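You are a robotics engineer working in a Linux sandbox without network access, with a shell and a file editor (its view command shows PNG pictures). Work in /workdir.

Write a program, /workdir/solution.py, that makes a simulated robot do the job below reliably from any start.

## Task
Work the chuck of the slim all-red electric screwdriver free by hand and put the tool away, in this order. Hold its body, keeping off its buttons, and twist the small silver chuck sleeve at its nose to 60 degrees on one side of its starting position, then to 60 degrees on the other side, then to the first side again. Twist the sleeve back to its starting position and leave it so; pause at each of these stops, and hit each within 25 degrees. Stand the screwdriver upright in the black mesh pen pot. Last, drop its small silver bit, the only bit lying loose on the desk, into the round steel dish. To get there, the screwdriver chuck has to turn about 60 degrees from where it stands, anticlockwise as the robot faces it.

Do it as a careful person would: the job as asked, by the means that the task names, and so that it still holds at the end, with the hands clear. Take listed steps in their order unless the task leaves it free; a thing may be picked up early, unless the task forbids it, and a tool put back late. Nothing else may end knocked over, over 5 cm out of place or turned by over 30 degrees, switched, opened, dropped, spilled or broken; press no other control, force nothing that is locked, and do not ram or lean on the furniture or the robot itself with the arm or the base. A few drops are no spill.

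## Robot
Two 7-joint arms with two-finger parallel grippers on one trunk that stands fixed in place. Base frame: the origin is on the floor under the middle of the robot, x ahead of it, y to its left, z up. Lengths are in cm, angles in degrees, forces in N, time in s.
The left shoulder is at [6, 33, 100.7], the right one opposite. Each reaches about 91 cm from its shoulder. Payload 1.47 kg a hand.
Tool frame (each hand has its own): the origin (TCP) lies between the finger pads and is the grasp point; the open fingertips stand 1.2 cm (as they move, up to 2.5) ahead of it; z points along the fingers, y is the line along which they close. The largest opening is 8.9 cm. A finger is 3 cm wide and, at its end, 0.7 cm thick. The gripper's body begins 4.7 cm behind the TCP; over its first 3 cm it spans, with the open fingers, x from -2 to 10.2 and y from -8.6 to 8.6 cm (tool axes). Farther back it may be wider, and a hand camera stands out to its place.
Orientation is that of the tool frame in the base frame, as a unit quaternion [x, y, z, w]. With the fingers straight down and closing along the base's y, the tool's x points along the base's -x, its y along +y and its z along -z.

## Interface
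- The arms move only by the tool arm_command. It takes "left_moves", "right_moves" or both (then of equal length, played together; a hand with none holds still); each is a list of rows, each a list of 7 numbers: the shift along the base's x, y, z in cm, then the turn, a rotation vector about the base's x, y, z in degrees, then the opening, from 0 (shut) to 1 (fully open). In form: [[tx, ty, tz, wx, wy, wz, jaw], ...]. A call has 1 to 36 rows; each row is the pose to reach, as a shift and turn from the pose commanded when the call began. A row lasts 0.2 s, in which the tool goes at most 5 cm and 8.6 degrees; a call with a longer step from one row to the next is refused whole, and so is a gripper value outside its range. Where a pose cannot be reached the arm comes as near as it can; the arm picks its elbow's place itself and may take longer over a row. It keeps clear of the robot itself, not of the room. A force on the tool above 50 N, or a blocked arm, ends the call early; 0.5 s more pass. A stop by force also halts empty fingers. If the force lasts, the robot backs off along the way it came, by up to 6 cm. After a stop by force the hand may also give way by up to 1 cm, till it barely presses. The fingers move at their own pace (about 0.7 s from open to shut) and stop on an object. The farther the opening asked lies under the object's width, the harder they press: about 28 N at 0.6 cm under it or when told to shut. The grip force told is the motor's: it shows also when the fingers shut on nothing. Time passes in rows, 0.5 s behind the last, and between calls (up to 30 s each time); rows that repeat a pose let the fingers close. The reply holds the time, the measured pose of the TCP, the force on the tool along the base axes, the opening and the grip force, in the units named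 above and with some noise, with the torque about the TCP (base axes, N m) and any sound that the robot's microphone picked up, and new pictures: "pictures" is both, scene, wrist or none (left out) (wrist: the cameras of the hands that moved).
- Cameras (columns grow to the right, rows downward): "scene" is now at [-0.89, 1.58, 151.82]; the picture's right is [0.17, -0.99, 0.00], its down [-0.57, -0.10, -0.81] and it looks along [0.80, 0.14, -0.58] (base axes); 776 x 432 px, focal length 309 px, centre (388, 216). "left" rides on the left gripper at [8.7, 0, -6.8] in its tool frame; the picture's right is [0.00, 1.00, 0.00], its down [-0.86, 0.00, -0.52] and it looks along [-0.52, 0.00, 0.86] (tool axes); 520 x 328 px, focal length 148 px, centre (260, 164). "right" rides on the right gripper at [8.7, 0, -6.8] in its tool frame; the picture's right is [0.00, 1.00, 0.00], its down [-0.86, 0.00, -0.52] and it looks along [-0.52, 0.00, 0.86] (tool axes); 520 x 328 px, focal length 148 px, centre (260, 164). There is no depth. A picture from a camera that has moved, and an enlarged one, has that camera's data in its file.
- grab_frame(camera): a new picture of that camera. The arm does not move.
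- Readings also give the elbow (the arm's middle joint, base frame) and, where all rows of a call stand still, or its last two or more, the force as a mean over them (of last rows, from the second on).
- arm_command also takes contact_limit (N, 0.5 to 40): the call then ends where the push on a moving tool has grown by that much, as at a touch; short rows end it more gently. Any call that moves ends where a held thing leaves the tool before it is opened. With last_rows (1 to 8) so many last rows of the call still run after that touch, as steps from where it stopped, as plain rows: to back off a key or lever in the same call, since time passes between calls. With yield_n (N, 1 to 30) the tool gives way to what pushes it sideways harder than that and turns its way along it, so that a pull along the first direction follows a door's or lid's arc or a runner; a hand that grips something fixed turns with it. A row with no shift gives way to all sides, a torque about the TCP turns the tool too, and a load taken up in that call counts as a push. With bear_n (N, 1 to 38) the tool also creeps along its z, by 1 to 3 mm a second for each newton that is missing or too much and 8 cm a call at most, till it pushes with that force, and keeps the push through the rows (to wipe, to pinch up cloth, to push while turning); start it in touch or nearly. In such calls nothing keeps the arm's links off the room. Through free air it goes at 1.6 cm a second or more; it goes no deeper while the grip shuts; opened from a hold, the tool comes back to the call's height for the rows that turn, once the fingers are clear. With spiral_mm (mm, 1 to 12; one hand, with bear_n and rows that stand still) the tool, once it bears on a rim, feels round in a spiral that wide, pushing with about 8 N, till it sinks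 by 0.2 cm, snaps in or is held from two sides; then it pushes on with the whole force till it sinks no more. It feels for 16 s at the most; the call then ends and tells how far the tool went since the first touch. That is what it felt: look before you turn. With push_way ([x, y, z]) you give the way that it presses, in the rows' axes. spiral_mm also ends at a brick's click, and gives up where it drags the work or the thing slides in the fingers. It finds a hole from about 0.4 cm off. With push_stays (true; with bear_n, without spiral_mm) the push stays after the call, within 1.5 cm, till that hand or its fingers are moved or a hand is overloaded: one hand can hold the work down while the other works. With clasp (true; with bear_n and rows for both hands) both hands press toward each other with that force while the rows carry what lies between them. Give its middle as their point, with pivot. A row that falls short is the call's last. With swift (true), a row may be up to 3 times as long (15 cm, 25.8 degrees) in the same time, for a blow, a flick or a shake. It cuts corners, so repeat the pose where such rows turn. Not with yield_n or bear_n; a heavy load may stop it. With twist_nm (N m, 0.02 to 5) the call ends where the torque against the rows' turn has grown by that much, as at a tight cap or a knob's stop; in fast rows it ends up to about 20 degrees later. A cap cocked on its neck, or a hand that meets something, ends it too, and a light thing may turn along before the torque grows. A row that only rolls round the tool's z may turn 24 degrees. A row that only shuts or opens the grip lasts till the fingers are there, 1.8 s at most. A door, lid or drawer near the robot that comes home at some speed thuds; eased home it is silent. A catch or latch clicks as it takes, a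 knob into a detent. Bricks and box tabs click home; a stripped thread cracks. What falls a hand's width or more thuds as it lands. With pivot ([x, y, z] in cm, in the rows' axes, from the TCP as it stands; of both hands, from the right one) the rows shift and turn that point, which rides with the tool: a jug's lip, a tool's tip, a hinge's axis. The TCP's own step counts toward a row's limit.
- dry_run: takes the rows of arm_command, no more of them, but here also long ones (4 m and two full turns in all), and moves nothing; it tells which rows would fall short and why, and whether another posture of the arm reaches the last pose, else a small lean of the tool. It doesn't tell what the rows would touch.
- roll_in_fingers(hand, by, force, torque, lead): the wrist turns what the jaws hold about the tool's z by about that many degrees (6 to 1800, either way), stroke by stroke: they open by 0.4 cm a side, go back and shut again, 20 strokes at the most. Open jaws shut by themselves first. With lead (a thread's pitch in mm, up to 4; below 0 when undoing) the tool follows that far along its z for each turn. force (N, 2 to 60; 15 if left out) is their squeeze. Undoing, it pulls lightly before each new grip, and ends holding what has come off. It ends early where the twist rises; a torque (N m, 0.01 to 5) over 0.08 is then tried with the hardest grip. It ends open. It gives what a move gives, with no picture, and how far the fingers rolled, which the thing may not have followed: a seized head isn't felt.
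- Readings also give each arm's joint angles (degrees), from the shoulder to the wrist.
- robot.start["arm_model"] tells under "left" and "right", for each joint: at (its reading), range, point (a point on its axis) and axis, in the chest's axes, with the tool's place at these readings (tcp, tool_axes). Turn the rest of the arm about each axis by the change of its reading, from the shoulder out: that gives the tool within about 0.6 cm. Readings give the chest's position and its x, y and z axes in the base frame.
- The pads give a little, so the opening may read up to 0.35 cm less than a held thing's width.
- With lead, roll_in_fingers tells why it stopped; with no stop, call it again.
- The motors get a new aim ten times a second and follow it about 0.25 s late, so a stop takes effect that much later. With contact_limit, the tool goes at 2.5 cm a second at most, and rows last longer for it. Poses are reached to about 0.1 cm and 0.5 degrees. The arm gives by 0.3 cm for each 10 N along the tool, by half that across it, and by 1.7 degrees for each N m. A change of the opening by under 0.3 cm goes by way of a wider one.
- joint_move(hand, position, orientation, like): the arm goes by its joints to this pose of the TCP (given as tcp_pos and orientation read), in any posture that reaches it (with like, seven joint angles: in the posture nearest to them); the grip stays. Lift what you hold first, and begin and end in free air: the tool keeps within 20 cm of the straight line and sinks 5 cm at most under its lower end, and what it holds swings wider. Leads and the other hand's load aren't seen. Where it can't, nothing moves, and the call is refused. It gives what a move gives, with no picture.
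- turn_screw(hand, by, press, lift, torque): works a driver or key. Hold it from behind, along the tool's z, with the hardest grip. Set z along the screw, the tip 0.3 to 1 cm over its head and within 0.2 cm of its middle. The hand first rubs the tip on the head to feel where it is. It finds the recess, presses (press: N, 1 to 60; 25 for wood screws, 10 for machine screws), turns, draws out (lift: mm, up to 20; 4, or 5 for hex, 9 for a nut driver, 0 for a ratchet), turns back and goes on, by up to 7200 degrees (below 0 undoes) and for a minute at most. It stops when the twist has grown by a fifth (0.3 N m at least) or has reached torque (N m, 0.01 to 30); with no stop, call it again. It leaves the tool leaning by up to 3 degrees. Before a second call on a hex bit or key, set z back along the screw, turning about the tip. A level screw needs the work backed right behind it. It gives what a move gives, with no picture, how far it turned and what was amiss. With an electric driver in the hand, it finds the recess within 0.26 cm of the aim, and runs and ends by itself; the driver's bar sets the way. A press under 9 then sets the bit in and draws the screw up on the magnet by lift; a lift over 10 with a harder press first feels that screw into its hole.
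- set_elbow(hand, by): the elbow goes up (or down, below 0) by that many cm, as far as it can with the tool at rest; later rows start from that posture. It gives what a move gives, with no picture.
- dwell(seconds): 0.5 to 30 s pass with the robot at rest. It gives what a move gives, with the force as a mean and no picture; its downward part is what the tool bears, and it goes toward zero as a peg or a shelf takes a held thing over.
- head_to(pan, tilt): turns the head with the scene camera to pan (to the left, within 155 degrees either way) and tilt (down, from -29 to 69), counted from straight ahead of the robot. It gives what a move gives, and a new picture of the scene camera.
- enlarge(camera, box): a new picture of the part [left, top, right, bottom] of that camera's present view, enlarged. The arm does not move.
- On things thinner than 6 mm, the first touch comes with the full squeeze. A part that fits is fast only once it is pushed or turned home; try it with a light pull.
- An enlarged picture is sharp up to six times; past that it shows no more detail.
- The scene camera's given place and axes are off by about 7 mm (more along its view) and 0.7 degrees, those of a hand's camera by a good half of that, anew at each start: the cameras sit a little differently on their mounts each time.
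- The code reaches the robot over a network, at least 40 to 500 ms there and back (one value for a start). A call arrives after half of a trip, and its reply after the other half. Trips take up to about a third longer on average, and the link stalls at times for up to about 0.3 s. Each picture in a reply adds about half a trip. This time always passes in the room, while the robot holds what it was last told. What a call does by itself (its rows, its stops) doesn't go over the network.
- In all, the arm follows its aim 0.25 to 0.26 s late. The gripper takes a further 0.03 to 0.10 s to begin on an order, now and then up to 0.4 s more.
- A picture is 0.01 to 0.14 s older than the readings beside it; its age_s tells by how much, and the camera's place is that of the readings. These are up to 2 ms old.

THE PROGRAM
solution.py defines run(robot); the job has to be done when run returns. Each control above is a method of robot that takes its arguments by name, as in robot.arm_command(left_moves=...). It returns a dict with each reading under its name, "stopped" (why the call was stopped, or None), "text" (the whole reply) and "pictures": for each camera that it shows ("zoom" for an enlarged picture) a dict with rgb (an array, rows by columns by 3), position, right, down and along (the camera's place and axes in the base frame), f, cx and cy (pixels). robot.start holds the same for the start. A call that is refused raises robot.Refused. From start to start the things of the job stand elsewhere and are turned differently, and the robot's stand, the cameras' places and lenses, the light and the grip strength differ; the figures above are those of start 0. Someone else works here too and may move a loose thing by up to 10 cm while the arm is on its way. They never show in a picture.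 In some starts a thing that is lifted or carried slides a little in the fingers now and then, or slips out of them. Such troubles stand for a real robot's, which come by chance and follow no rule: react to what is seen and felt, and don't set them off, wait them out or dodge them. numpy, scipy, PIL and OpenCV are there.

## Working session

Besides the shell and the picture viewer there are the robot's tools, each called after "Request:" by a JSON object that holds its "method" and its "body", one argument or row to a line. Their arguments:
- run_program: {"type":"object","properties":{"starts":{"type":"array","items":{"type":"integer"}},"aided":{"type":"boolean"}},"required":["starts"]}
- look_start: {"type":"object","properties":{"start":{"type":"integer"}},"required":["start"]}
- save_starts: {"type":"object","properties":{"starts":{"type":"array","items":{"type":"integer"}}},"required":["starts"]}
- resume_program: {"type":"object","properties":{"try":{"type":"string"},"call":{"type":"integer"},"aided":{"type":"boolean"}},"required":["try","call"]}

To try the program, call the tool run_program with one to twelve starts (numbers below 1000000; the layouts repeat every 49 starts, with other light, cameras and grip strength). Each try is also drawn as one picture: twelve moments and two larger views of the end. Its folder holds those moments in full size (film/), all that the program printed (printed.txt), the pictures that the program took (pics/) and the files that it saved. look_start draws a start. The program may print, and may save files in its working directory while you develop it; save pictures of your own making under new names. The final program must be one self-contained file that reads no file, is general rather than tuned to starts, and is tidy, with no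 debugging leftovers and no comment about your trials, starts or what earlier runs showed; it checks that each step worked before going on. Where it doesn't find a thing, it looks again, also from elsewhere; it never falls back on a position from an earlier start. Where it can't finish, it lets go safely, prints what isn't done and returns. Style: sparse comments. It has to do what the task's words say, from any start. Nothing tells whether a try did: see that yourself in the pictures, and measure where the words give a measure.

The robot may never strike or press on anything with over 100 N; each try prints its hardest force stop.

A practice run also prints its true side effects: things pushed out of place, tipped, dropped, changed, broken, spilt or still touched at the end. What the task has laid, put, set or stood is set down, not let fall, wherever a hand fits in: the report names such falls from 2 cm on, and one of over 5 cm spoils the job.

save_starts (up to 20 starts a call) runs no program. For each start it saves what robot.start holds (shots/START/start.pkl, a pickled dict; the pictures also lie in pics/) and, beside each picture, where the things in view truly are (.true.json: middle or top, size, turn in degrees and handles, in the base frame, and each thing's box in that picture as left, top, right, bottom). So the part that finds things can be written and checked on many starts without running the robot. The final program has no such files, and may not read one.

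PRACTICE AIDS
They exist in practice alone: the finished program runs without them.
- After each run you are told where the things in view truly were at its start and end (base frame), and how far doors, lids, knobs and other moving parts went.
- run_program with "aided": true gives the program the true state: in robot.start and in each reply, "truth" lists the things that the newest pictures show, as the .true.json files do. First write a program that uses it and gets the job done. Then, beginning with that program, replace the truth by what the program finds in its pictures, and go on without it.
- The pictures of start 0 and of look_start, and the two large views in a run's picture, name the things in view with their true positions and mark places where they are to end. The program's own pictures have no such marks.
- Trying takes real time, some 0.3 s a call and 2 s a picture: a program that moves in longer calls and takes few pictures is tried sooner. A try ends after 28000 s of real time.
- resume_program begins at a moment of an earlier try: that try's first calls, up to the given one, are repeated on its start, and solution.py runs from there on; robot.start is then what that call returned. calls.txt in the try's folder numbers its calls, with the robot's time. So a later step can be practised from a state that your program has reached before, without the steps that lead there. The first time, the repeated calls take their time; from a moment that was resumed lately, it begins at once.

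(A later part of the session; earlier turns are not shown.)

```bash
cd /workdir && cat src/b_see.py
```

```text
class View:
    """A picture with its camera."""

    def __init__(self, picture, position=None, axes=None):
        self.rgb = np.asarray(picture["rgb"])[..., :3].astype(np.float32)
        self.pos = np.array(picture["position"] if position is None else position, float)
        self.axes = np.array([picture[k] for k in ("right", "down", "along")]) if axes is None else axes
        self.f = picture["f"]
        self.centre = np.array([picture["cx"], picture["cy"]]) - 0.5
        self.size = np.array(self.rgb.shape[1::-1])
        self.light = np.log(self.rgb.mean(2) + 10)

    def pixel(self, points):
        d = (np.asarray(points) - self.pos) @ self.axes.T
        return self.centre + self.f * d[..., :2] / np.maximum(d[..., 2:], 1e-3)

    def sees(self, points, border=0):
        uv = self.pixel(points)
        return ((uv >= border) & (uv <= self.size - 1 - border)).all(-1)

    def rays(self, uv):
        xy = (np.asarray(uv, float) - self.centre) / self.f
        return unit(xy @ self.axes[:2] + self.axes[2])

    def on_plane(self, uv, z):
        rays = self.rays(uv)
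        return self.pos + rays * (z - self.pos[2]) / np.minimum(rays[..., 2:], -1e-3)

    def scale(self, point):
        """Pixels per cm at a point."""
        return self.f / max((point - self.pos) @ self.axes[2], 1e-3)

    def sample(self, image, points):
        uv = self.pixel(points)
        return ndimage.map_coordinates(image, [uv[..., 1], uv[..., 0]], order=1, mode="nearest")

    def plan(self, image, grid, z):
        """The image as seen from straight above on the level z, and where that is in view."""
        points = grid.points(z)
        uv = self.pixel(points).astype(np.float32)
        blur = 0.35 * grid.step * self.scale(points.mean((0, 1)))
        if blur > 0.5:
            image = cv2.GaussianBlur(image, (0, 0), min(blur, 3))
        return cv2.remap(image, uv[..., 0], uv[..., 1], cv2.INTER_LINEAR, None, cv2.BORDER_REPLICATE), self.sees(points)


class Grid:
    """A raster on the desk; rows run along x, columns along y."""

    def __init__(self, low, high, step):
        self.step = step
        self.x, self.y = (np.arange(low[i], high[i] + step, step) for i in (0, 1))

    @classmethod
    def around(cls, point, reach, step):
        return cls(np.asarray(point)[:2] - reach, np.asarray(point)[:2] + reach, step)

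    def points(self, z):
        return np.stack([*np.meshgrid(self.x, self.y, indexing="ij"), np.full((len(self.x), len(self.y)), z)], -1)

    def lookup(self, image, points):
        at = [(points[..., 0] - self.x[0]) / self.step, (points[..., 1] - self.y[0]) / self.step]
        return ndimage.map_coordinates(image, at, order=1)


def refine(cost, start, step):
    start = np.asarray(start, float)
    simplex = start + np.vstack([np.zeros(len(start)), np.eye(len(start)) * step])
    found = optimize.minimize(cost, start, method="Nelder-Mead", options=dict(initial_simplex=simplex, xatol=0.005, fatol=1e-4))
    return found.x, found.fun


def mount_shift(view, tcp, tool, width):
    """How far a hand camera sits from its given place (tool axes), judged by the open fingers' outline."""
    edges = (((1.5, 0.3, 1.18), (1.5, 0.78, 1.18), (0, 0, 1), 8), ((1.2, 0.085, 1.155), (-1.1, 0.085, 1.155), (0, -1, 0), 10),
             ((-1.47, 0.085, 0.8), (-1.47, 0.085, -2.0), (0, -1, 0), 12), ((1.5, 0.88, 1.1), (1.5, 0.88, -0.2), (0, 1, 0), 8))
    points = np.vstack([(np.linspace(a, b, n) + [0, width / 2, 0]) * [1, s, 1] for s in (1, -1) for a, b, _, n in edges])
    normals = np.vstack([np.tile(np.multiply(out, [1, s, 1]), (n, 1)) for s in (1, -1) for _, _, out, n in edges])
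    image = cv2.GaussianBlur(np.log(view.rgb.max(2) + 12), (0, 0), 0.7)

    def contrast(shift, gap):
        outer, inner = (view.sample(image, (points + g * normals - shift[..., None, :]) @ tool.T + tcp) for g in (gap, -gap))
        return np.tanh((outer - inner) / 0.8).mean(-1)

    steps = np.arange(-1.2, 1.21, 0.1)
    shifts = np.stack(np.meshgrid(steps, steps, steps * 1.4), -1).reshape(-1, 3)
    shift, cost = refine(lambda s: -contrast(s, 0.04), shifts[np.argmax(contrast(shifts, 0.12))], 0.06)
    return shift, -cost


WHOLE, TAIL_PART = (-99, 99), (-99, -1)


class Driver:
    """Pose of the screwdriver: the middle of its body and the direction of its nose."""

    def __init__(self, middle, nose):
        self.middle, self.nose = np.array(middle, float), unit(nose)

    def at(self, along):
        return self.middle + np.multiply.outer(along, self.nose)

    def in_tool(self, pos, rot):
        return Driver((self.middle - pos) @ rot, self.nose @ rot)

    def in_room(self, pos, rot):
        return Driver(pos + rot @ self.middle, rot @ self.nose)

    def differs(self, other):
        ends = np.array([-BODY_END, BODY_END])
        return np.linalg.norm(self.at(ends) - other.at(ends), axis=1).max()

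    def box(self, start, end, margin):
        """Corners of a box around a stretch of the axis."""
        return (self.at(np.array([start, end]))[:, None] + margin * np.vstack([np.eye(3), -np.eye(3)])).reshape(-1, 3)

    def across(self):
        return frame(self.nose, np.eye(3)[np.argmin(np.abs(self.nose))])[:, :2].T

    def surface(self, across):
        angle = np.linspace(0, 2 * np.pi, 28, endpoint=False)
        ring = np.column_stack([np.cos(angle), np.sin(angle)]) @ (across - np.outer(across @ self.nose, self.nose))
        return np.vstack([self.at(s) + r * unit(ring) for s, r in BODY_PROFILE])

    def passing(self, origin, rays):
        """Where along the axis each ray passes, and how far from it."""
        d, c = self.middle - origin, rays @ self.nose
        along = ((rays @ d) * c - d @ self.nose) / np.maximum(1 - c * c, 1e-6)
        return along, np.linalg.norm(np.cross(self.at(along) - origin, rays), axis=-1)


def red_mask(view):
    r, g, b = cv2.GaussianBlur(view.rgb, (0, 0), 0.6).transpose(2, 0, 1)
    strong = ((r - g) / (r + g + 20) > 0.45) & (b - g > 0.05 * r + 2)
    weak = ((r - g) / (r + g + 20) > 0.3) & (b - g > 0.02 * r)
    glare = (r > 190) & (r - g > 40) & (b - g > 12) & (b < r)
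    return ((weak | glare) & (cv2.dilate((strong | glare).astype(np.uint8), np.ones((9, 9), np.uint8)) > 0)).astype(np.uint8)


def outline_gap(hull, uv):
    """Signed distance of pixels from a convex outline, positive outside."""
    edge = np.roll(hull, -1, 0) - hull
    normal = np.column_stack([edge[:, 1], -edge[:, 0]]) / (np.linalg.norm(edge, axis=1, keepdims=True) + 1e-9)
    return (uv @ normal.T - (hull * normal).sum(1)).max(1)


def hull_of(uv):
    return uv[cv2.convexHull(uv.astype(np.float32), returnPoints=False)[:, 0]]


def red_outline(view, guess, reach, span):
    """Points of the outline of the red body near a guess, within a span of its length."""
    red = red_mask(view)
    kept = [np.empty((0, 2))]
    for contour in cv2.findContours(red, cv2.RETR_EXTERNAL, cv2.CHAIN_APPROX_NONE)[0]:
        uv = contour[:, 0].astype(float)
        along, gap = guess.passing(view.pos, view.rays(uv))
        near = (gap < BODY_RADIUS + reach) & (np.abs(along) < BODY_END + reach + 3)
        if len(uv) > 12 and near.mean() > 0.5:
            kept.append(uv[near & (along > span[0]) & (along < span[1])])
    uv = np.vstack(kept)
    if len(uv) < 3:
        return uv
    columns, rows = uv.astype(int).T
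    inward = np.column_stack([g[rows, columns] for g in np.gradient(cv2.GaussianBlur(red.astype(np.float32), (0, 0), 1.5))[::-1]])
    outward = -unit(inward + 1e-9)
    steps = np.arange(-2.0, 3.1, 0.25)
    probes = uv[:, None] + steps[:, None] * outward[:, None]
    redness = cv2.GaussianBlur((view.rgb @ np.float32([1, -2, 1])) / (view.rgb[..., 0] + 120), (0, 0), 0.7)
    fall = np.clip(-np.gradient(ndimage.map_coordinates(redness, probes.T[::-1], order=1, mode="nearest"), axis=0), 1e-6, None) ** 3
    uv = uv + (steps @ fall / fall.sum(0))[:, None] * outward
    uv = uv[(outline_gap(hull_of(uv), uv) > -2.0) & ((uv > 3) & (uv < view.size - 4)).all(1)]
    return uv[:: max(1, len(uv) // 200)]


def fit_driver(sights, guess, shifts, swings, reach=1.5):
    """Fits the body to its outline in (view, span) pairs; None if it isn't there.

    The rows of shifts and swings are the ways in which its middle and its ends may be off, each about as long as is likely.
    """
    outlines = [red_outline(view, guess, reach, span) for view, span in sights]
    if min(map(len, outlines)) < 25:
        return None
    across = guess.across()

    def pose(v):
        return Driver(guess.middle + v[: len(shifts)] @ shifts, guess.nose + v[len(shifts): -len(sights)] @ swings / BODY_END)

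    def misfit(v):
        surface = pose(v).surface(across)
        gaps = [(outline_gap(hull_of(view.pixel(surface)), uv) - 0.3 * bleed) / view.scale(guess.middle)
                for (view, _), uv, bleed in zip(sights, outlines, v[-len(sights):])]
        return np.concatenate([*gaps, 0.03 * v])

    v = np.zeros(len(shifts) + len(swings) + len(sights))
    for softness in (1.0, 0.2, 0.04):
        v = optimize.least_squares(misfit, v, loss="cauchy", f_scale=softness, max_nfev=25,
                                   jac=lambda v: optimize.approx_fprime(v, misfit, 0.01)).x
    coarsest = min(view.scale(guess.middle) for view, _ in sights)
    return pose(v) if np.percentile(np.abs(misfit(v)), 70) < 0.06 + 0.8 / coarsest else None


def fit_lying(view, span, guess, rise=False):
    return fit_driver([(view, span)], guess, np.eye(3)[: 3 if rise else 2], np.cross(UP, guess.nose)[None])


def chuck_contrast(view, driver):
    """How much more the place of the chuck stands out than the same place at the other end."""
    side = np.cross(UP, driver.nose)
    red, blue = red_mask(view).astype(np.float32), np.log(view.rgb[..., 2] + 10)
    along = np.arange(BODY_END - 1.0, BODY_END + 1.0, 0.05)
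    stands_out = []
    for sign in (1, -1):
        end = along[view.sample(red, driver.at(sign * along)) > 0.5].max(initial=along[0])
        axis = driver.at(sign * (end + np.linspace(0.25, 0.8, 5)))[:, None]
        if not view.sees(axis).all():
            return 0.0
        chuck = view.sample(blue, axis + np.outer(np.linspace(-0.3, 0.3, 7), side))
        beside = view.sample(blue, axis + np.outer([-1.1, -0.75, 0.75, 1.1], side))
        stands_out.append(np.percentile(chuck, 70) - np.percentile(beside, 60))
    return stands_out[0] - stands_out[1]


def red_patches(view):
    """The pixels of the largest red patches."""
    _, labels, stats, _ = cv2.connectedComponentsWithStats(cv2.morphologyEx(red_mask(view), cv2.MORPH_CLOSE, np.ones((3, 3), np.uint8)))
    largest = np.argsort(-stats[1:, cv2.CC_STAT_AREA])[:8] + 1
    return [np.argwhere(labels == label)[:, ::-1] for label in largest if stats[label, cv2.CC_STAT_AREA] >= 25]


def fit_standing(view, span, guess):
    return fit_driver([(view, span)], guess, np.eye(3)[:2], np.empty((0, 3)), reach=HEAD_ERROR)


def find_standing_driver(view, desk):
    """The screwdriver standing on its tail, seen from above, or None."""
    for uv in red_patches(view):
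        tops = view.on_plane(uv, desk + 2 * BODY_END)
        outward = unit((tops.mean(0) - view.pos) * [1, 1, 0])
        reaches = tops @ outward
        if np.ptp(reaches) > 5:
            driver = fit_standing(view, WHOLE, Driver(tops[reaches.argmax()] - BODY_RADIUS * outward - BODY_END * UP, UP))
            if driver is not None:
                return driver
    return None


def find_lying_driver(view, desk, last_nose=np.zeros(3)):
    """The screwdriver lying wholly in view, or None, and how plain it is which end is its nose."""
    for uv in red_patches(view):
        points = view.on_plane(uv, desk + BODY_RADIUS)
        middle = points.mean(0)
        axes = np.linalg.svd(points - middle, full_matrices=False)[2]
        low, high = np.percentile((points - middle) @ axes.T, [0.3, 99.7], axis=0)
        length, width = (high - low)[:2]
        if not (14.0 < length < 20.0 and 0.9 < width < 4.5 and np.hypot(*middle[:2]) < 120):
            continue
        close = view.pos[2] - desk < 40
        driver = fit_lying(view, WHOLE, Driver(middle + axes[0] * (low[0] + high[0]) / 2, axes[0]), close)
        if driver is not None:
            contrast = chuck_contrast(view, driver) + 0.25 * (driver.nose @ last_nose)
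            guess = Driver(driver.middle, driver.nose * (1 if contrast >= 0 else -1))
            return fit_lying(view, WHOLE, guess, close) or guess, abs(contrast)
    return None, 0.0


def circle(count):
    angle = np.linspace(0, 2 * np.pi, count, endpoint=False)
    return np.column_stack([np.cos(angle), np.sin(angle), np.zeros(count)])


def pot_score(view, places):
    """How well the two dark hoops of a pot show at these foot points."""
    ring, light = circle(40), view.light
    total = shown = 0
    for height, weight in ((POT_HEIGHT - 0.35, 0.6), (0.4, 0.4)):
        middle = places[..., None, :] + height * UP
        hoop = middle + (POT_RADIUS - 0.08) * ring
        rays = unit(hoop - view.pos)
        normal = unit(np.cross(rays, np.cross(UP, ring)))
        half = 0.3 + 0.42 * np.abs(normal[..., 2:])
        on, a, b = (view.sample(light, hoop + k * half * normal) for k in (0, 1, -1))
        dark = np.tanh((0.7 * np.minimum(a, b) + 0.3 * np.maximum(a, b) - on) / 0.3)
        seen = view.sees(hoop)
        total, shown = total + weight * (dark * seen).mean(-1), shown + weight * seen.mean(-1)
    return total / np.maximum(shown, 0.65)


def dish_score(view, places):
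    """How well the edges of a dish's rim and floor show at these foot points, with plain desk around."""
    ring, light = circle(48), view.light
    around = view.sample(light, places[..., None, :] + DISH_HEIGHT / 2 * UP + (DISH_RADIUS + 3) * ring)
    total = -0.5 * np.median(np.tanh(np.abs(np.diff(around)) / 0.3), axis=-1)
    for height, radius, weight in ((DISH_HEIGHT - 0.05, DISH_RADIUS - 0.1, 0.65), (DISH_FLOOR, 6.2, 0.35)):
        edge = places[..., None, :] + height * UP + radius * ring
        on, a, b, c, d = (view.sample(light, edge + step) for step in
                          (0, 0.35 * ring, -0.35 * ring, 0.35 * np.cross(UP, ring), -0.35 * np.cross(UP, ring)))
        sharp = np.abs(a - on) + np.abs(b - on) - np.abs(c - on) - np.abs(d - on)
        total = total + weight * (np.tanh(sharp / 0.3) * view.sees(edge)).mean(-1)
    return total


def find_round(view, score, places):
    """The best of these foot points for a round thing, refined, with its score."""
    places = places[view.sees(places + 4 * UP) | view.sees(places + POT_HEIGHT * UP)]
    if not len(places):
        return None, 0.0
    values = np.concatenate([score(view, part) for part in np.array_split(places, 1 + len(places) // 3000)])
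    found = [refine(lambda v: -score(view, np.array([*v, p[2]])), p[:2], 0.2) for p in places[np.argsort(-values)[:4]]]
    xy, cost = min(found, key=lambda f: f[1])
    return np.array([*xy, places[0, 2]]), -cost


def bar_kernel(angle, step, along, across):
    half = int(2.6 / step)
    x, y = np.mgrid[-half: half + 1, -half: half + 1] * step
    u, v = x * np.cos(angle) + y * np.sin(angle), y * np.cos(angle) - x * np.sin(angle)
    inside = [np.clip((size / 2 - np.abs(w - middle)) / step + 0.5, 0, 1) for w, (middle, size) in ((u, along), (v, across))]
    kernel = inside[0] * inside[1]
    return (kernel / kernel.sum()).astype(np.float32)


def bare_desk(view, grid, desk, near):
    """Where the plain grey desk top shows, going by its looks around a point on it."""
    rgb, seen = view.plan(view.rgb, grid, desk)
    logs = cv2.GaussianBlur(np.log(rgb + 10), (0, 0), 0.7)
    light = logs.mean(2)
    tint = logs - light[..., None]
    rough = cv2.blur(np.abs(light - cv2.blur(light, (5, 5))), (3, 3))
    smooth = seen & (rough < 0.05) & (np.linalg.norm(tint, axis=2) < 0.35)
    around = smooth & (np.linalg.norm(grid.points(desk) - near, axis=-1) < 11)
    if around.sum() < 20:
        return np.zeros_like(seen)
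    brighter = light - np.median(light[around])
    plain = smooth & (np.linalg.norm(tint - np.median(tint[around], 0), axis=2) < 0.14) & (brighter < 0.6) & (brighter > -0.7)
    labels, _ = ndimage.label(ndimage.binary_opening(plain, iterations=2))
    return (labels > 0) & np.isin(labels, labels[around])


def find_bits(view, grid, level, allowed, count):
    """Short bright bars on the level, the likeliest first, as (score, middle, direction)."""
    light, seen = view.plan(view.light, grid, level + BIT_WIDTH / 2)
    coarse = cv2.resize(light, None, fx=0.25, fy=0.25, interpolation=cv2.INTER_AREA)
    ground = ndimage.median_filter(coarse, 2 * int(0.3 / grid.step) + 1)
    relief = light - cv2.resize(ground, light.shape[::-1], interpolation=cv2.INTER_LINEAR)
    bright = np.clip(relief, 0, None)
    marked = np.minimum(bright + 0.5 * np.clip(-relief, 0, None), 0.7)
    angles = np.radians(np.arange(0, 180, 10))
    scores = []
    for angle in angles:
        def mean(image, along, across):
            return cv2.filter2D(image, -1, bar_kernel(angle, grid.step, along, across))
        bar = np.min([mean(marked, (u, 0.85), (0, BIT_WIDTH)) for u in (-0.85, 0, 0.85)], 0)
        beyond = np.max([mean(bright, (u, 0.7), (0, 0.7)) for u in (-2.1, 2.1)], 0)
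        beside = np.max([mean(bright, (0, BIT_LENGTH), (v, 0.6)) for v in (-0.8, 0.8)], 0)
        scores.append(0.5 * bar + 0.5 * mean(np.minimum(bright, 0.7), (0, 2.6), (0, BIT_WIDTH)) - 1.5 * beyond - 2 * beside)
    best = np.max(scores, 0) * allowed * (cv2.erode(seen.astype(np.uint8), np.ones((3, 3), np.uint8), iterations=int(2 / grid.step)) > 0)
    points, found = grid.points(level + BIT_WIDTH / 2), []
    for _ in range(count):
        at = np.unravel_index(np.argmax(best), best.shape)
        angle = angles[np.argmax([s[at] for s in scores])]
        found.append((float(best[at]), points[at], heading(np.degrees(angle))))
        best[np.linalg.norm(points - points[at], axis=-1) < 2.5] = 0
    return found


def measure_bit(view, near, level, reach, on_steel=False):
    """Middle and direction of a grey thing near that point with the bit's size and plain ground around it, or None."""
    grid = Grid.around(near, reach + 2.6, 0.04)
    light, seen = view.plan(view.light, grid, level + BIT_WIDTH / 2)
    tint = np.log(view.plan(view.rgb, grid, level + BIT_WIDTH / 2)[0] + 10) - light[..., None]
    coarse = cv2.resize(light, None, fx=0.25, fy=0.25, interpolation=cv2.INTER_AREA)
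    relief = cv2.GaussianBlur(light, (0, 0), 0.6) - cv2.resize(ndimage.median_filter(coarse, 9), light.shape[::-1])
    points, found, leeway = grid.points(level + BIT_WIDTH / 2), [], 1.3 if on_steel else 1.0
    for limit in (0.12, 0.15, 0.2, 0.26):
        marked = ((relief > limit) | (relief < -(1.0 if on_steel else 1.5) * limit)) & seen
        marked = cv2.morphologyEx(marked.astype(np.uint8), cv2.MORPH_CLOSE, np.ones((5, 5), np.uint8))
        labels, count = ndimage.label(ndimage.binary_fill_holes(marked))
        for label in np.flatnonzero(np.bincount(labels.ravel())[1:] * grid.step ** 2 > 0.5) + 1:
            spot = labels == label
            middle = points[spot].mean(0)
            axes = np.linalg.svd(points[spot] - middle, full_matrices=False)[2]
            along, across = ((points - middle) @ axis for axis in axes[:2])
            offset, length = (along[spot].min() + along[spot].max()) / 2, np.ptp(along[spot])
            middle = middle + offset * axes[0]
            width = np.percentile(np.histogram(along[spot], 8)[0], 70) * grid.step ** 2 * 8 / length
            slim = np.percentile(np.abs(across[spot]), 97) < 0.42 * leeway
            sized = abs(length - 2.95) < 0.65 * leeway ** 2 and abs(width - 0.51) < 0.21 * leeway
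            if not (slim and sized and np.linalg.norm((middle - near)[:2]) < reach):
                continue
            out = np.hypot(np.clip(np.abs(along - offset) - length / 2, 0, None), across)
            ground = (out > 0.6) & (out < 1.3) & seen
            ground_tint = np.median(tint[ground], 0)
            grey = np.linalg.norm(ground_tint) < 0.42 and np.linalg.norm(np.median(tint[spot], 0) - ground_tint) < 0.2
            stands_out = np.percentile(np.abs(relief[spot]) if on_steel else relief[spot], 95) > 0.3
            if grey and stands_out and np.percentile(np.abs(relief[ground]), 75) < 0.14:
                found.append((abs(length - 2.9) + 3 * abs(width - 0.48), middle, axes[0]))
    return min(found, key=lambda f: f[0])[1:] if found else None
```

```bash
cd /workdir && sed -n 1,420p src/d_job.py
```

```text
VESSELS = {"pot": (pot_score, POT_RADIUS, POT_HEIGHT), "dish": (dish_score, DISH_RADIUS, DISH_HEIGHT)}
PAD_CORNERS = np.array([[-1.5, 0, 2.48], [1.5, 0, 2.48]])
GRASP_OPENING, DESK_GAP = 3.4, 0.12
# Grips on the lying body: the end that the wrist tilts to (1 for the nose), that tilt, and how far that way the pads reach.
Grip = namedtuple("Grip", "end tilt along")
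WORKING_GRIPS = [Grip(1, tilt, 1.7) for tilt in (35, 42, 29)]
MOVING_GRIPS = [Grip(end, tilt, along) for end, places in ((1, (1.7, -0.5, -2.5, -4.0)), (-1, (1.7, 4.0)))
                for tilt in (0, 18, 35, 52) for along in places]
CHUCK_DEPTH = 0.75
BIT_OPENING, BIT_SQUEEZE = 4.0, 0.55
CLUTTER_HEIGHT = 5.0


def grasp_pose(driver, grip):
    way = grip.end * driver.nose
    rot = frame(-heading(azimuth_of(way), 90 - grip.tilt), -way)
    corners = PAD_CORNERS @ rot.T
    return driver.middle + grip.along * way - (BODY_RADIUS - DESK_GAP) * UP - [*corners[0, :2], corners[:, 2].min()], rot


def holding_poses(held, driver, count):
    """Tool poses all round the axis that put the held screwdriver at this pose."""
    base = frame(driver.nose, driver.across()[0]) @ frame(held.nose, held.across()[0]).T
    turns = np.array([turn(driver.nose, a) @ base for a in np.linspace(0, 360, count, endpoint=False)])
    return driver.middle - turns @ held.middle, turns


def chuck_point(driver):
    """Where the TCP stands when the fingertips hold the sleeve."""
    return driver.at(CHUCK_END - CHUCK_DEPTH + tip_length(CHUCK_WIDTH))


class Job(Body):
    def __init__(self, robot):
        super().__init__(robot)
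        self.holder = None
        self.last_seen = self.desk * UP + 55 * heading(azimuth_of(self.scene.axes[2]))
        self.grid = Grid((-20, -110), (110, 110), 0.5)
        self.room = None
        self.stops = list(STOPS)
        self.chuck_angle = 0.0
        self.last_nose = np.zeros(3)
        self.touched_level = np.inf
        self.doubts = 0
        self.was_upright = False
        self.bit_place = None
        self.bit_hand = None
        self.bit_moved = False

    # Finding things

    def search(self, what, find, near):
        """Calls find with a camera at ever more places until it gives something."""
        if not self.scene.sees(near, 60):
            self.face(near)
        spots = [self.desk * UP + 56 * heading(a) for a in range(-90, 91, 30)]
        spots += [self.obstacles[name][0] + 16 * heading(a) for name in VESSELS if name in self.obstacles for a in (-90, 0, 90)]
        spots.sort(key=lambda spot: np.linalg.norm(spot - near))
        found = find("scene")
        for spot in [near, *spots]:
            if found is None:
                self.face(spot)
                found = find("scene")
            if found is None:
                hand = next((h for h in self.nearest_hands(spot) if h != self.holder and self.hover(h, spot, 27)), None)
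                if hand:
                    found = find(hand)
                    self.park(hand)
        if found is None:
            raise Impasse(f"the {what} was not found")
        return found

    def see_vessel(self, name, camera, near, reach):
        score, radius, height = VESSELS[name]
        place = np.array([*near[:2], self.desk])
        for span, step, enough in ((reach, 0.6, 0.25), (1.8, 0.3, 0.42)):
            outline = np.vstack([place + (radius + span + 2) * circle(12) + z * UP for z in (0, height)])
            places = Grid.around(place, span, step).points(self.desk).reshape(-1, 3)
            place, value = find_round(self.look(camera, outline if span < 20 else None), score, places)
            if value < enough:
                return None
        known = self.obstacles.get(name)
        if known is None or camera != "scene" or np.linalg.norm(place - known[0]) > HEAD_ERROR:
            self.obstacles[name] = (place, radius + 0.3, height)
        return self.obstacles[name][0]

    def find_vessel(self, name):
        near = self.obstacles[name][0] if name in self.obstacles else self.last_seen
        return self.search(name, lambda camera: self.see_vessel(name, camera, near, 60), near)

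    def check_vessels(self, hand=None):
        """Notes if the pot or the dish has been moved, as far as the head or that hand can see."""
        for name in VESSELS:
            place = self.obstacles[name][0]
            close = hand and np.linalg.norm((place - self.pose(hand)[0])[:2]) < 30 and self.camera(hand).sees(place, 20)
            if not close or self.see_vessel(name, hand, place, 13) is None:
                self.see_vessel(name, "scene", place, 13)

    def see_driver(self, camera):
        driver, _ = find_lying_driver(self.look(camera), self.desk)
        if driver is None:
            return None
        driver, plain = find_lying_driver(self.look(camera, driver.box(-9, 9, 4)), self.desk, self.last_nose)
        if plain < 0.2:
            return None
        self.last_seen, self.last_nose = driver.middle - BODY_RADIUS * UP, driver.nose
        return driver

    def find_driver(self):
        return self.search("screwdriver", self.see_driver, self.last_seen)

    def map_desk(self, driver):
        """Notes how much bare desk there is around each point."""
        bare = bare_desk(self.look("scene"), self.grid, self.desk, self.last_seen)
        points = self.grid.points(driver.middle[2])
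        along = np.clip((points - driver.middle) @ driver.nose, -BODY_END, CHUCK_END)
        closed = ndimage.binary_closing(bare, np.ones((11, 11), bool))
        bare |= closed & (np.linalg.norm(points - driver.at(along), axis=-1) < 4)
        labels, _ = ndimage.label(~bare)
        bare |= np.bincount(labels.ravel())[labels] * self.grid.step ** 2 < 14
        self.room = ndimage.distance_transform_edt(bare) * self.grid.step

    def prepare(self):
        for hand in HANDS:
            self.calibrate(hand)

    def survey(self):
        for hand in HANDS:
            self.park(hand)
        driver = self.find_driver()
        self.face(self.last_seen)
        self.map_desk(driver)
        for name in VESSELS:
            self.find_vessel(name)
        self.see_bit("scene")

    # Carrying

    def hazard(self, path):
        """The harm to be feared if the screwdriver slips out along a path: it scatters the wider the higher it is."""
        pos, rot = self.arms[self.holder].forward(path)[:2]
        middle = pos + rot @ self.held[self.holder].middle
        height = middle[:, 2] - self.desk
        harm = height + 3 * np.clip(0.75 * height + 3 - self.grid.lookup(self.room, middle), 0, None)
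        steps = np.linalg.norm(np.diff(middle, axis=0), axis=1) + 0.15 * np.abs(np.diff(path, axis=0)).max(1)
        return steps @ (harm[1:] + harm[:-1]) / 2

    def low_paths(self, goal):
        """Ways to goal that hug the desk: straight or bowed, with the turning done early, late or all along."""
        hand = self.holder
        arm, start = self.arms[hand], self.joints(hand)
        here, there = arm.forward([start, goal])[0] * [1, 1, 0]
        share, levels = np.linspace(0, 1, 19), self.desk + np.arange(5, 40, 1.5)
        for lead, bow in itertools.product((0, 0.45, -0.45), (0, 0.2, -0.2)):
            moved, turned = (np.clip((share - max(k, 0)) / (1 - abs(k)), 0, 1) for k in (-lead, lead))
            ground = here + np.outer(moved, there - here) + np.outer(bow * np.sin(np.pi * moved), np.cross(UP, there - here))
            points = (ground[:, None] + np.outer(levels, UP)).reshape(-1, 3)
            q = arm.place(np.repeat(start + np.outer(turned, goal - start), len(levels), 0), points)
            centres, radii, _ = arm.balls(q, self.width(hand), self.held[hand])
            grazing = (centres[..., 2] - radii < self.desk + CLUTTER_HEIGHT) & (self.grid.lookup(self.room, centres) < 1)
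            clear = ((self.clearance(hand, q) > 3) & ~grazing.any(1)).reshape(len(share), -1)
            if clear.any(1).all():
                lowest = ndimage.grey_dilation(clear.argmax(1), structure=[-6, -4, -2, 0, 0, 0, -2, -4, -6])
                yield np.vstack([start, q[np.arange(len(share)) * len(levels) + lowest], goal])

    def carry(self, goal):
        """Takes the screwdriver along, low over the desk if that can be done."""
        routes = (self.thin_out(self.holder, path) for path in sorted(self.low_paths(goal), key=self.hazard))
        stops = next(filter(None, routes), None)
        self.note("carry", stops and len(stops))
        return bool(stops) and all(self.swing(self.holder, q) for q in stops) or self.travel(self.holder, goal)

    # Taking the screwdriver up

    def pot_postures(self, hand, held, pot):
        """Postures that stand the held screwdriver in the pot, with their costs."""
        arm = self.arms[hand]
        pos, rot = holding_poses(held, Driver(pot + (POT_FLOOR + BODY_END) * UP, UP), 18)
        index, low = arm.postures(pos, rot)
        if not len(low):
            return low, np.empty(0)
        short = pos[index] + (POT_HEIGHT + 2) * UP - 3.5 * unit(rot[index, :, 2] * [1, 1, 0])
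        high, good = arm.solve(short, rot[index], low, steps=25, settle=False)
        room = self.clearance(hand, low, 2 * BODY_RADIUS, held, skip=("pot",), other=False, low=0.0)
        cost = self.effort(hand, low, low) + self.effort(hand, high, high)
        good &= (room > -1.0) & (np.abs(high - low).max(1) < 50)
        return high[good], cost[good]

    def grasp_plans(self, driver, working):
        """Hands, grips and postures for the lying screwdriver, the best first; a working grip also serves for the pot."""
        plans = []
        for grip, hand in itertools.product(WORKING_GRIPS if working else MOVING_GRIPS, HANDS):
            pos, rot = grasp_pose(driver, grip)
            _, q = self.arms[hand].postures(pos, rot)
            if not len(q):
                continue
            room = self.clearance(hand, q, GRASP_OPENING, other=False, low=-1.5)
            cost = self.effort(hand, q) + np.clip(1.5 - room, 0, None)
            if not working:
                cost += 3 * np.clip(2.5 - room, 0, None) + 0.02 * grip.tilt + 0.3 * abs(grip.along - 1.7) - grip.end
            elif room.max() > 0.2:
                later = self.pot_postures(hand, driver.in_tool(pos, rot), self.obstacles["pot"][0])[1]
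                cost += later.min(initial=np.inf) + 0.3 * abs(grip.tilt - WORKING_GRIPS[0].tilt)
            plans += [(c, hand, grip, posture) for c, posture, r in zip(cost, q, room) if r > 0.2 and np.isfinite(c)]
        return sorted(plans, key=lambda plan: plan[0])

    def go_over(self, driver, height):
        """Brings a hand over the screwdriver; the hand and its grip."""
        for working in (True, False):
            for _, hand, grip, q in self.grasp_plans(driver, working)[:6]:
                pos, rot = grasp_pose(driver, grip)
                self.park(OTHER[hand])
                above, good = self.arms[hand].solve(pos + height * UP, rot, q, steps=25, settle=False)
                if good[0] and self.travel(hand, above[0]):
                    return hand, grip
        raise Impasse("the screwdriver is out of reach")

    def see_ahead(self, hand, driver, grip):
        """Measures the lying screwdriver by the part of it that the fingers don't hide."""
        view = self.look(hand, driver.box(-grip.end * BODY_END, grip.end, 2.2))
        return fit_lying(view, sorted((-99 * grip.end, (grip.along - 2.7) * grip.end)), driver)

    def pick_driver(self):
        driver = self.find_driver()
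        for height in (12, 12, 15, 10, 13):
            hand, grip = self.go_over(driver, height)
            self.grip(hand, FULL_OPENING)
            seen = self.see_driver(hand)
            if seen is None:
                self.park(hand)
                driver = self.find_driver()
                continue
            shift, driver = seen.differs(driver), seen
            self.check_vessels(hand)
            low, good = self.arms[hand].solve(*grasp_pose(driver, grip), self.joints(hand), steps=25, settle=False)
            clear = good[0] and self.clearance(hand, low, GRASP_OPENING, low=-1.5)[0] > 0
            self.note("grip", hand, grip, shift, clear)
            if shift < 5 and clear and self.close_on_driver(hand, driver, grip):
                return
        raise Setback("the screwdriver could not be taken")

    def close_on_driver(self, hand, driver, grip):
        self.grip(hand, GRASP_OPENING)
        pos, rot = grasp_pose(driver, grip)
        self.line(hand, pos + 11 * UP, rot)
        for height, allowed in ((3.5, 1.5), (1.0, 0.6)):
            pos, rot = grasp_pose(driver, grip)
            stopped = self.settle(hand, pos + height * UP, rot, within=0.15, touch=4, step=0.5)
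            seen = None if stopped else self.see_ahead(hand, driver, grip)
            if seen is None or seen.differs(driver) > allowed:
                self.nudge(hand, (12 - height) * UP)
                return False
            driver = seen
        pos, rot = grasp_pose(driver, grip)
        self.line(hand, pos + 0.8 * UP, rot)
        touched = self.line(hand, pos - 1.2 * UP, rot, step=0.15, touch=3)
        here, facing = self.pose(hand)
        level = (here + PAD_CORNERS @ facing.T)[:, 2].min()
        self.note("touch level", level, "seen", driver.middle[2] - BODY_RADIUS)
        self.nudge(hand, DESK_GAP * UP)
        if not touched or not 1.3 < self.grip(hand, 0) < 2.1:
            self.grip(hand, GRASP_OPENING)
            self.nudge(hand, 11 * UP)
            return False
        self.desk = self.touched_level = min(level, self.touched_level)
        held = Driver([*driver.middle[:2], level + BODY_RADIUS], driver.nose).in_tool(*self.pose(hand))
        self.holder, self.held[hand] = hand, Driver(held.middle * [1, 0, 1], held.nose * [1, 0, 1])
        self.last_nose, self.doubts, self.was_upright = np.zeros(3), 0, False
        self.nudge(hand, 3 * UP, step=0.7)
        if grip in WORKING_GRIPS:
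            self.check_hold()
        return True

    def go_beside(self, driver, held):
        """Brings a hand to the side of the standing screwdriver; which one, or None."""
        pos, rot = holding_poses(held, driver, 18)
        plans = []
        for hand, arm in self.arms.items():
            index, q = arm.postures(pos, rot)
            if len(q):
                back, good = arm.solve(pos[index] - 10 * unit(rot[index, :, 2] * [1, 1, 0]), rot[index], q, steps=25, settle=False)
                room = np.minimum(*(self.clearance(hand, p, GRASP_OPENING, other=False) for p in (q, back)))
                cost = self.effort(hand, q) + self.effort(hand, back, back) + 2 * np.clip(3 - room, 0, None)
                plans += [(cost[k], hand, back[k]) for k in np.flatnonzero(good & (room > 0))]
        self.obstacles["standing"] = (driver.at(-BODY_END), HEAD_ERROR, BODY_END + CHUCK_END)
        try:
            return next((hand for _, hand, q in sorted(plans, key=lambda plan: plan[0])[:6] if self.travel(hand, q)), None)
        finally:
            del self.obstacles["standing"]

    def pick_standing(self):
        """Takes the screwdriver if it has landed on its tail; whether it has."""
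        self.face(self.last_seen)
        self.check_vessels()
        around = np.vstack([self.last_seen + 22 * circle(8) + z * UP for z in (0, 18)])
        driver = find_standing_driver(self.look("scene", around), self.desk)
        if driver is None:
            return False
        model = Driver(np.zeros(3), heading(0))
        held = model.in_tool(*grasp_pose(model, WORKING_GRIPS[0]))
        hand = self.go_beside(driver, held)
        self.note("standing", driver.middle, hand)
        if hand is None:
            return False
        self.grip(hand, 5.0)
        rot = self.pose(hand)[1]
        for back in (4, 0):
            driver = fit_standing(self.look(hand, driver.box(-BODY_END, 1, 4)), TAIL_PART, driver)
            self.note("standing", driver and driver.middle)
            if driver is None or pillar_gap(driver.middle, *self.obstacles["pot"]) < 0:
                self.draw_back(hand)
                return False
            if self.settle(hand, driver.middle - rot @ held.middle - back * unit(rot[:, 2] * [1, 1, 0]), rot, step=0.5, touch=3):
                raise Setback("the hand met something beside the screwdriver")
        if not 1.3 < self.grip(hand, 0) < 2.1:
            raise Setback("the fingers missed the screwdriver")
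        self.holder, self.held[hand], self.doubts = hand, held, 0
        self.nudge(hand, UP, step=0.5)
        self.check_hold()
        return True

    def hold_will_do(self):
        """Whether the pads are clear of the buttons and the pot can be reached with the present hold."""
        held = self.held[self.holder]
        pads_end = (PAD_CORNERS[0, 0] - held.middle[0]) / held.nose[0]
        if self.doubts > 1 or held.nose[0] > 0 or pads_end > (BUTTONS_FROM if self.stops else BODY_END - 2):
            return False
        return len(self.pot_postures(self.holder, held, self.obstacles["pot"][0])[0]) > 0

    def free_spots(self):
        """Points on the desk, 5 cm apart."""
        return self.grid.points(self.desk)[::10, ::10].reshape(-1, 3)

    def room_at(self, points):
        room = self.grid.lookup(self.room, points)
        for thing in self.obstacles.values():
            room = np.minimum(room, pillar_gap(points, *thing))
        return room

    def lying_places(self):
        """Poses for the held screwdriver on bare desk, nose more or less to the robot, with their costs; the best first."""
        now, pot, spots, places = self.carried(), self.obstacles["pot"][0], self.free_spots(), []
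        for spot, angle in itertools.product(spots[self.room_at(spots) > 3], range(-120, 121, 30)):
            driver = Driver(spot + BODY_RADIUS * UP, heading(azimuth_of(-spot) + angle))
            axis = driver.at(np.linspace(-BODY_END, BODY_END, 7))
            room = self.room_at(axis).min()
            if self.bit_place is not None:
                room = min(room, np.linalg.norm(axis - self.bit_place, axis=1).min() - 2)
            if room > 1:
                crowded = np.clip(6 - room, 0, None) + np.clip(20 - np.linalg.norm(axis - pot, axis=1).min(), 0, None)
                awkward = 0.2 * max(np.hypot(*spot[:2]) - 62, 0) + 0.1 * max(abs(angle) - 60, 0)
                places.append((crowded + awkward + 0.1 * driver.differs(now), driver))
        return sorted(places, key=lambda place: place[0])

    def lay_down(self):
        """Lays the screwdriver where it can be taken with a working grip."""
        hand, held = self.holder, self.held[self.holder]
        arm, in_hand = self.arms[hand], frame(held.nose, [0, -np.sign(held.nose[0]), 0])
        self.check_vessels()
        places = self.lying_places()[:200]
        rot = np.array([frame(driver.nose, np.cross(UP, driver.nose)) @ in_hand.T for _, driver in places])
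        pos = [driver.middle for _, driver in places] - rot @ held.middle
        index, q = arm.postures(pos + 3 * UP, rot)
        good = arm.solve(pos[index] - UP, rot[index], q, steps=20, settle=False)[1] & (self.clearance(hand, q) > 1)
        plans = []
        for k in np.unique(index[good])[:25]:
            (cost, driver), postures = places[k], q[good & (index == k)]
            again = self.grasp_plans(driver, True)
            plans += zip(cost + self.effort(hand, postures) + (again[0][0] if again else 50), postures, itertools.repeat(k))
            if again and len(plans) > 8:
                break
        for _, posture, k in sorted(plans, key=lambda plan: plan[0]):
            if self.carry(posture):
                self.note("lay", places[k][1].__dict__)
                self.line(hand, pos[k] - 1.5 * UP, rot[k], step=0.25, touch=3)
                self.grip(hand, GRASP_OPENING)
                self.holder, self.held[hand] = None, None
                self.last_seen = places[k][1].middle - BODY_RADIUS * UP
                self.nudge(hand, 10 * UP, step=1.5)
                self.park(hand)
                return
        raise Setback("there is no place to lay the screwdriver down")

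    def carried(self):
        return self.held[self.holder].in_room(*self.pose(self.holder))

    def check_hold(self):
        """Makes sure that the screwdriver is still in the fingers and notes how it sits there; how far it has slid."""
        hand, guess = self.holder, self.carried()
        if self.width(hand) < 1.2:
            raise Setback("the screwdriver slipped out")
        side = self.pose(hand)[1][:, 1]
        deep = np.cross(side, guess.nose)
        sight = (self.look(hand, guess.box(-BODY_END, 1, 3)), TAIL_PART)
        seen = fit_driver([sight], guess, np.array([guess.nose, 0.1 * deep, 0.2 * side]), np.array([deep, 0.2 * side]), reach=3)
        if seen is None:
            raise Setback("the screwdriver doesn't show in the fingers")
        if seen.differs(guess) > 0.5:
            self.note("HOLD MOVED", seen.differs(guess), seen.in_tool(*self.pose(hand)).__dict__)
            self.held[hand] = seen.in_tool(*self.pose(hand))
        return seen.differs(guess)

    # Twisting the chuck

    def station_plans(self, driver):
        """Pairs of postures in which one hand holds the screwdriver so and the other can twist it."""
        holder, twister = self.holder, OTHER[self.holder]
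        _, q = self.arms[holder].postures(*holding_poses(self.held[holder], driver, 12))
        turns = np.array([turn(driver.nose, a) @ frame(-driver.nose, driver.across()[0]) for a in range(0, 360, 30)])
        index, p = self.arms[twister].postures(np.tile(chuck_point(driver), (12, 1)), turns)
        if not len(q) or not len(p):
            return []
        back, good = self.arms[twister].solve(np.tile(chuck_point(driver) + 6 * driver.nose, (len(p), 1)), turns[index], p, 20, False)
        rolled = p[:, None] + np.outer([-65, -30, 0, 30, 65], np.eye(7)[6])
        good &= self.arms[twister].slack(rolled).min(1) > 8
        room_q = self.clearance(holder, q, other=False, low=-1.0)
        room_p = self.clearance(twister, rolled.reshape(-1, 7), 3.0, other=False).reshape(len(p), -1).min(1)
        mine, radii, kinds = self.arms[holder].balls(q, self.width(holder))
```

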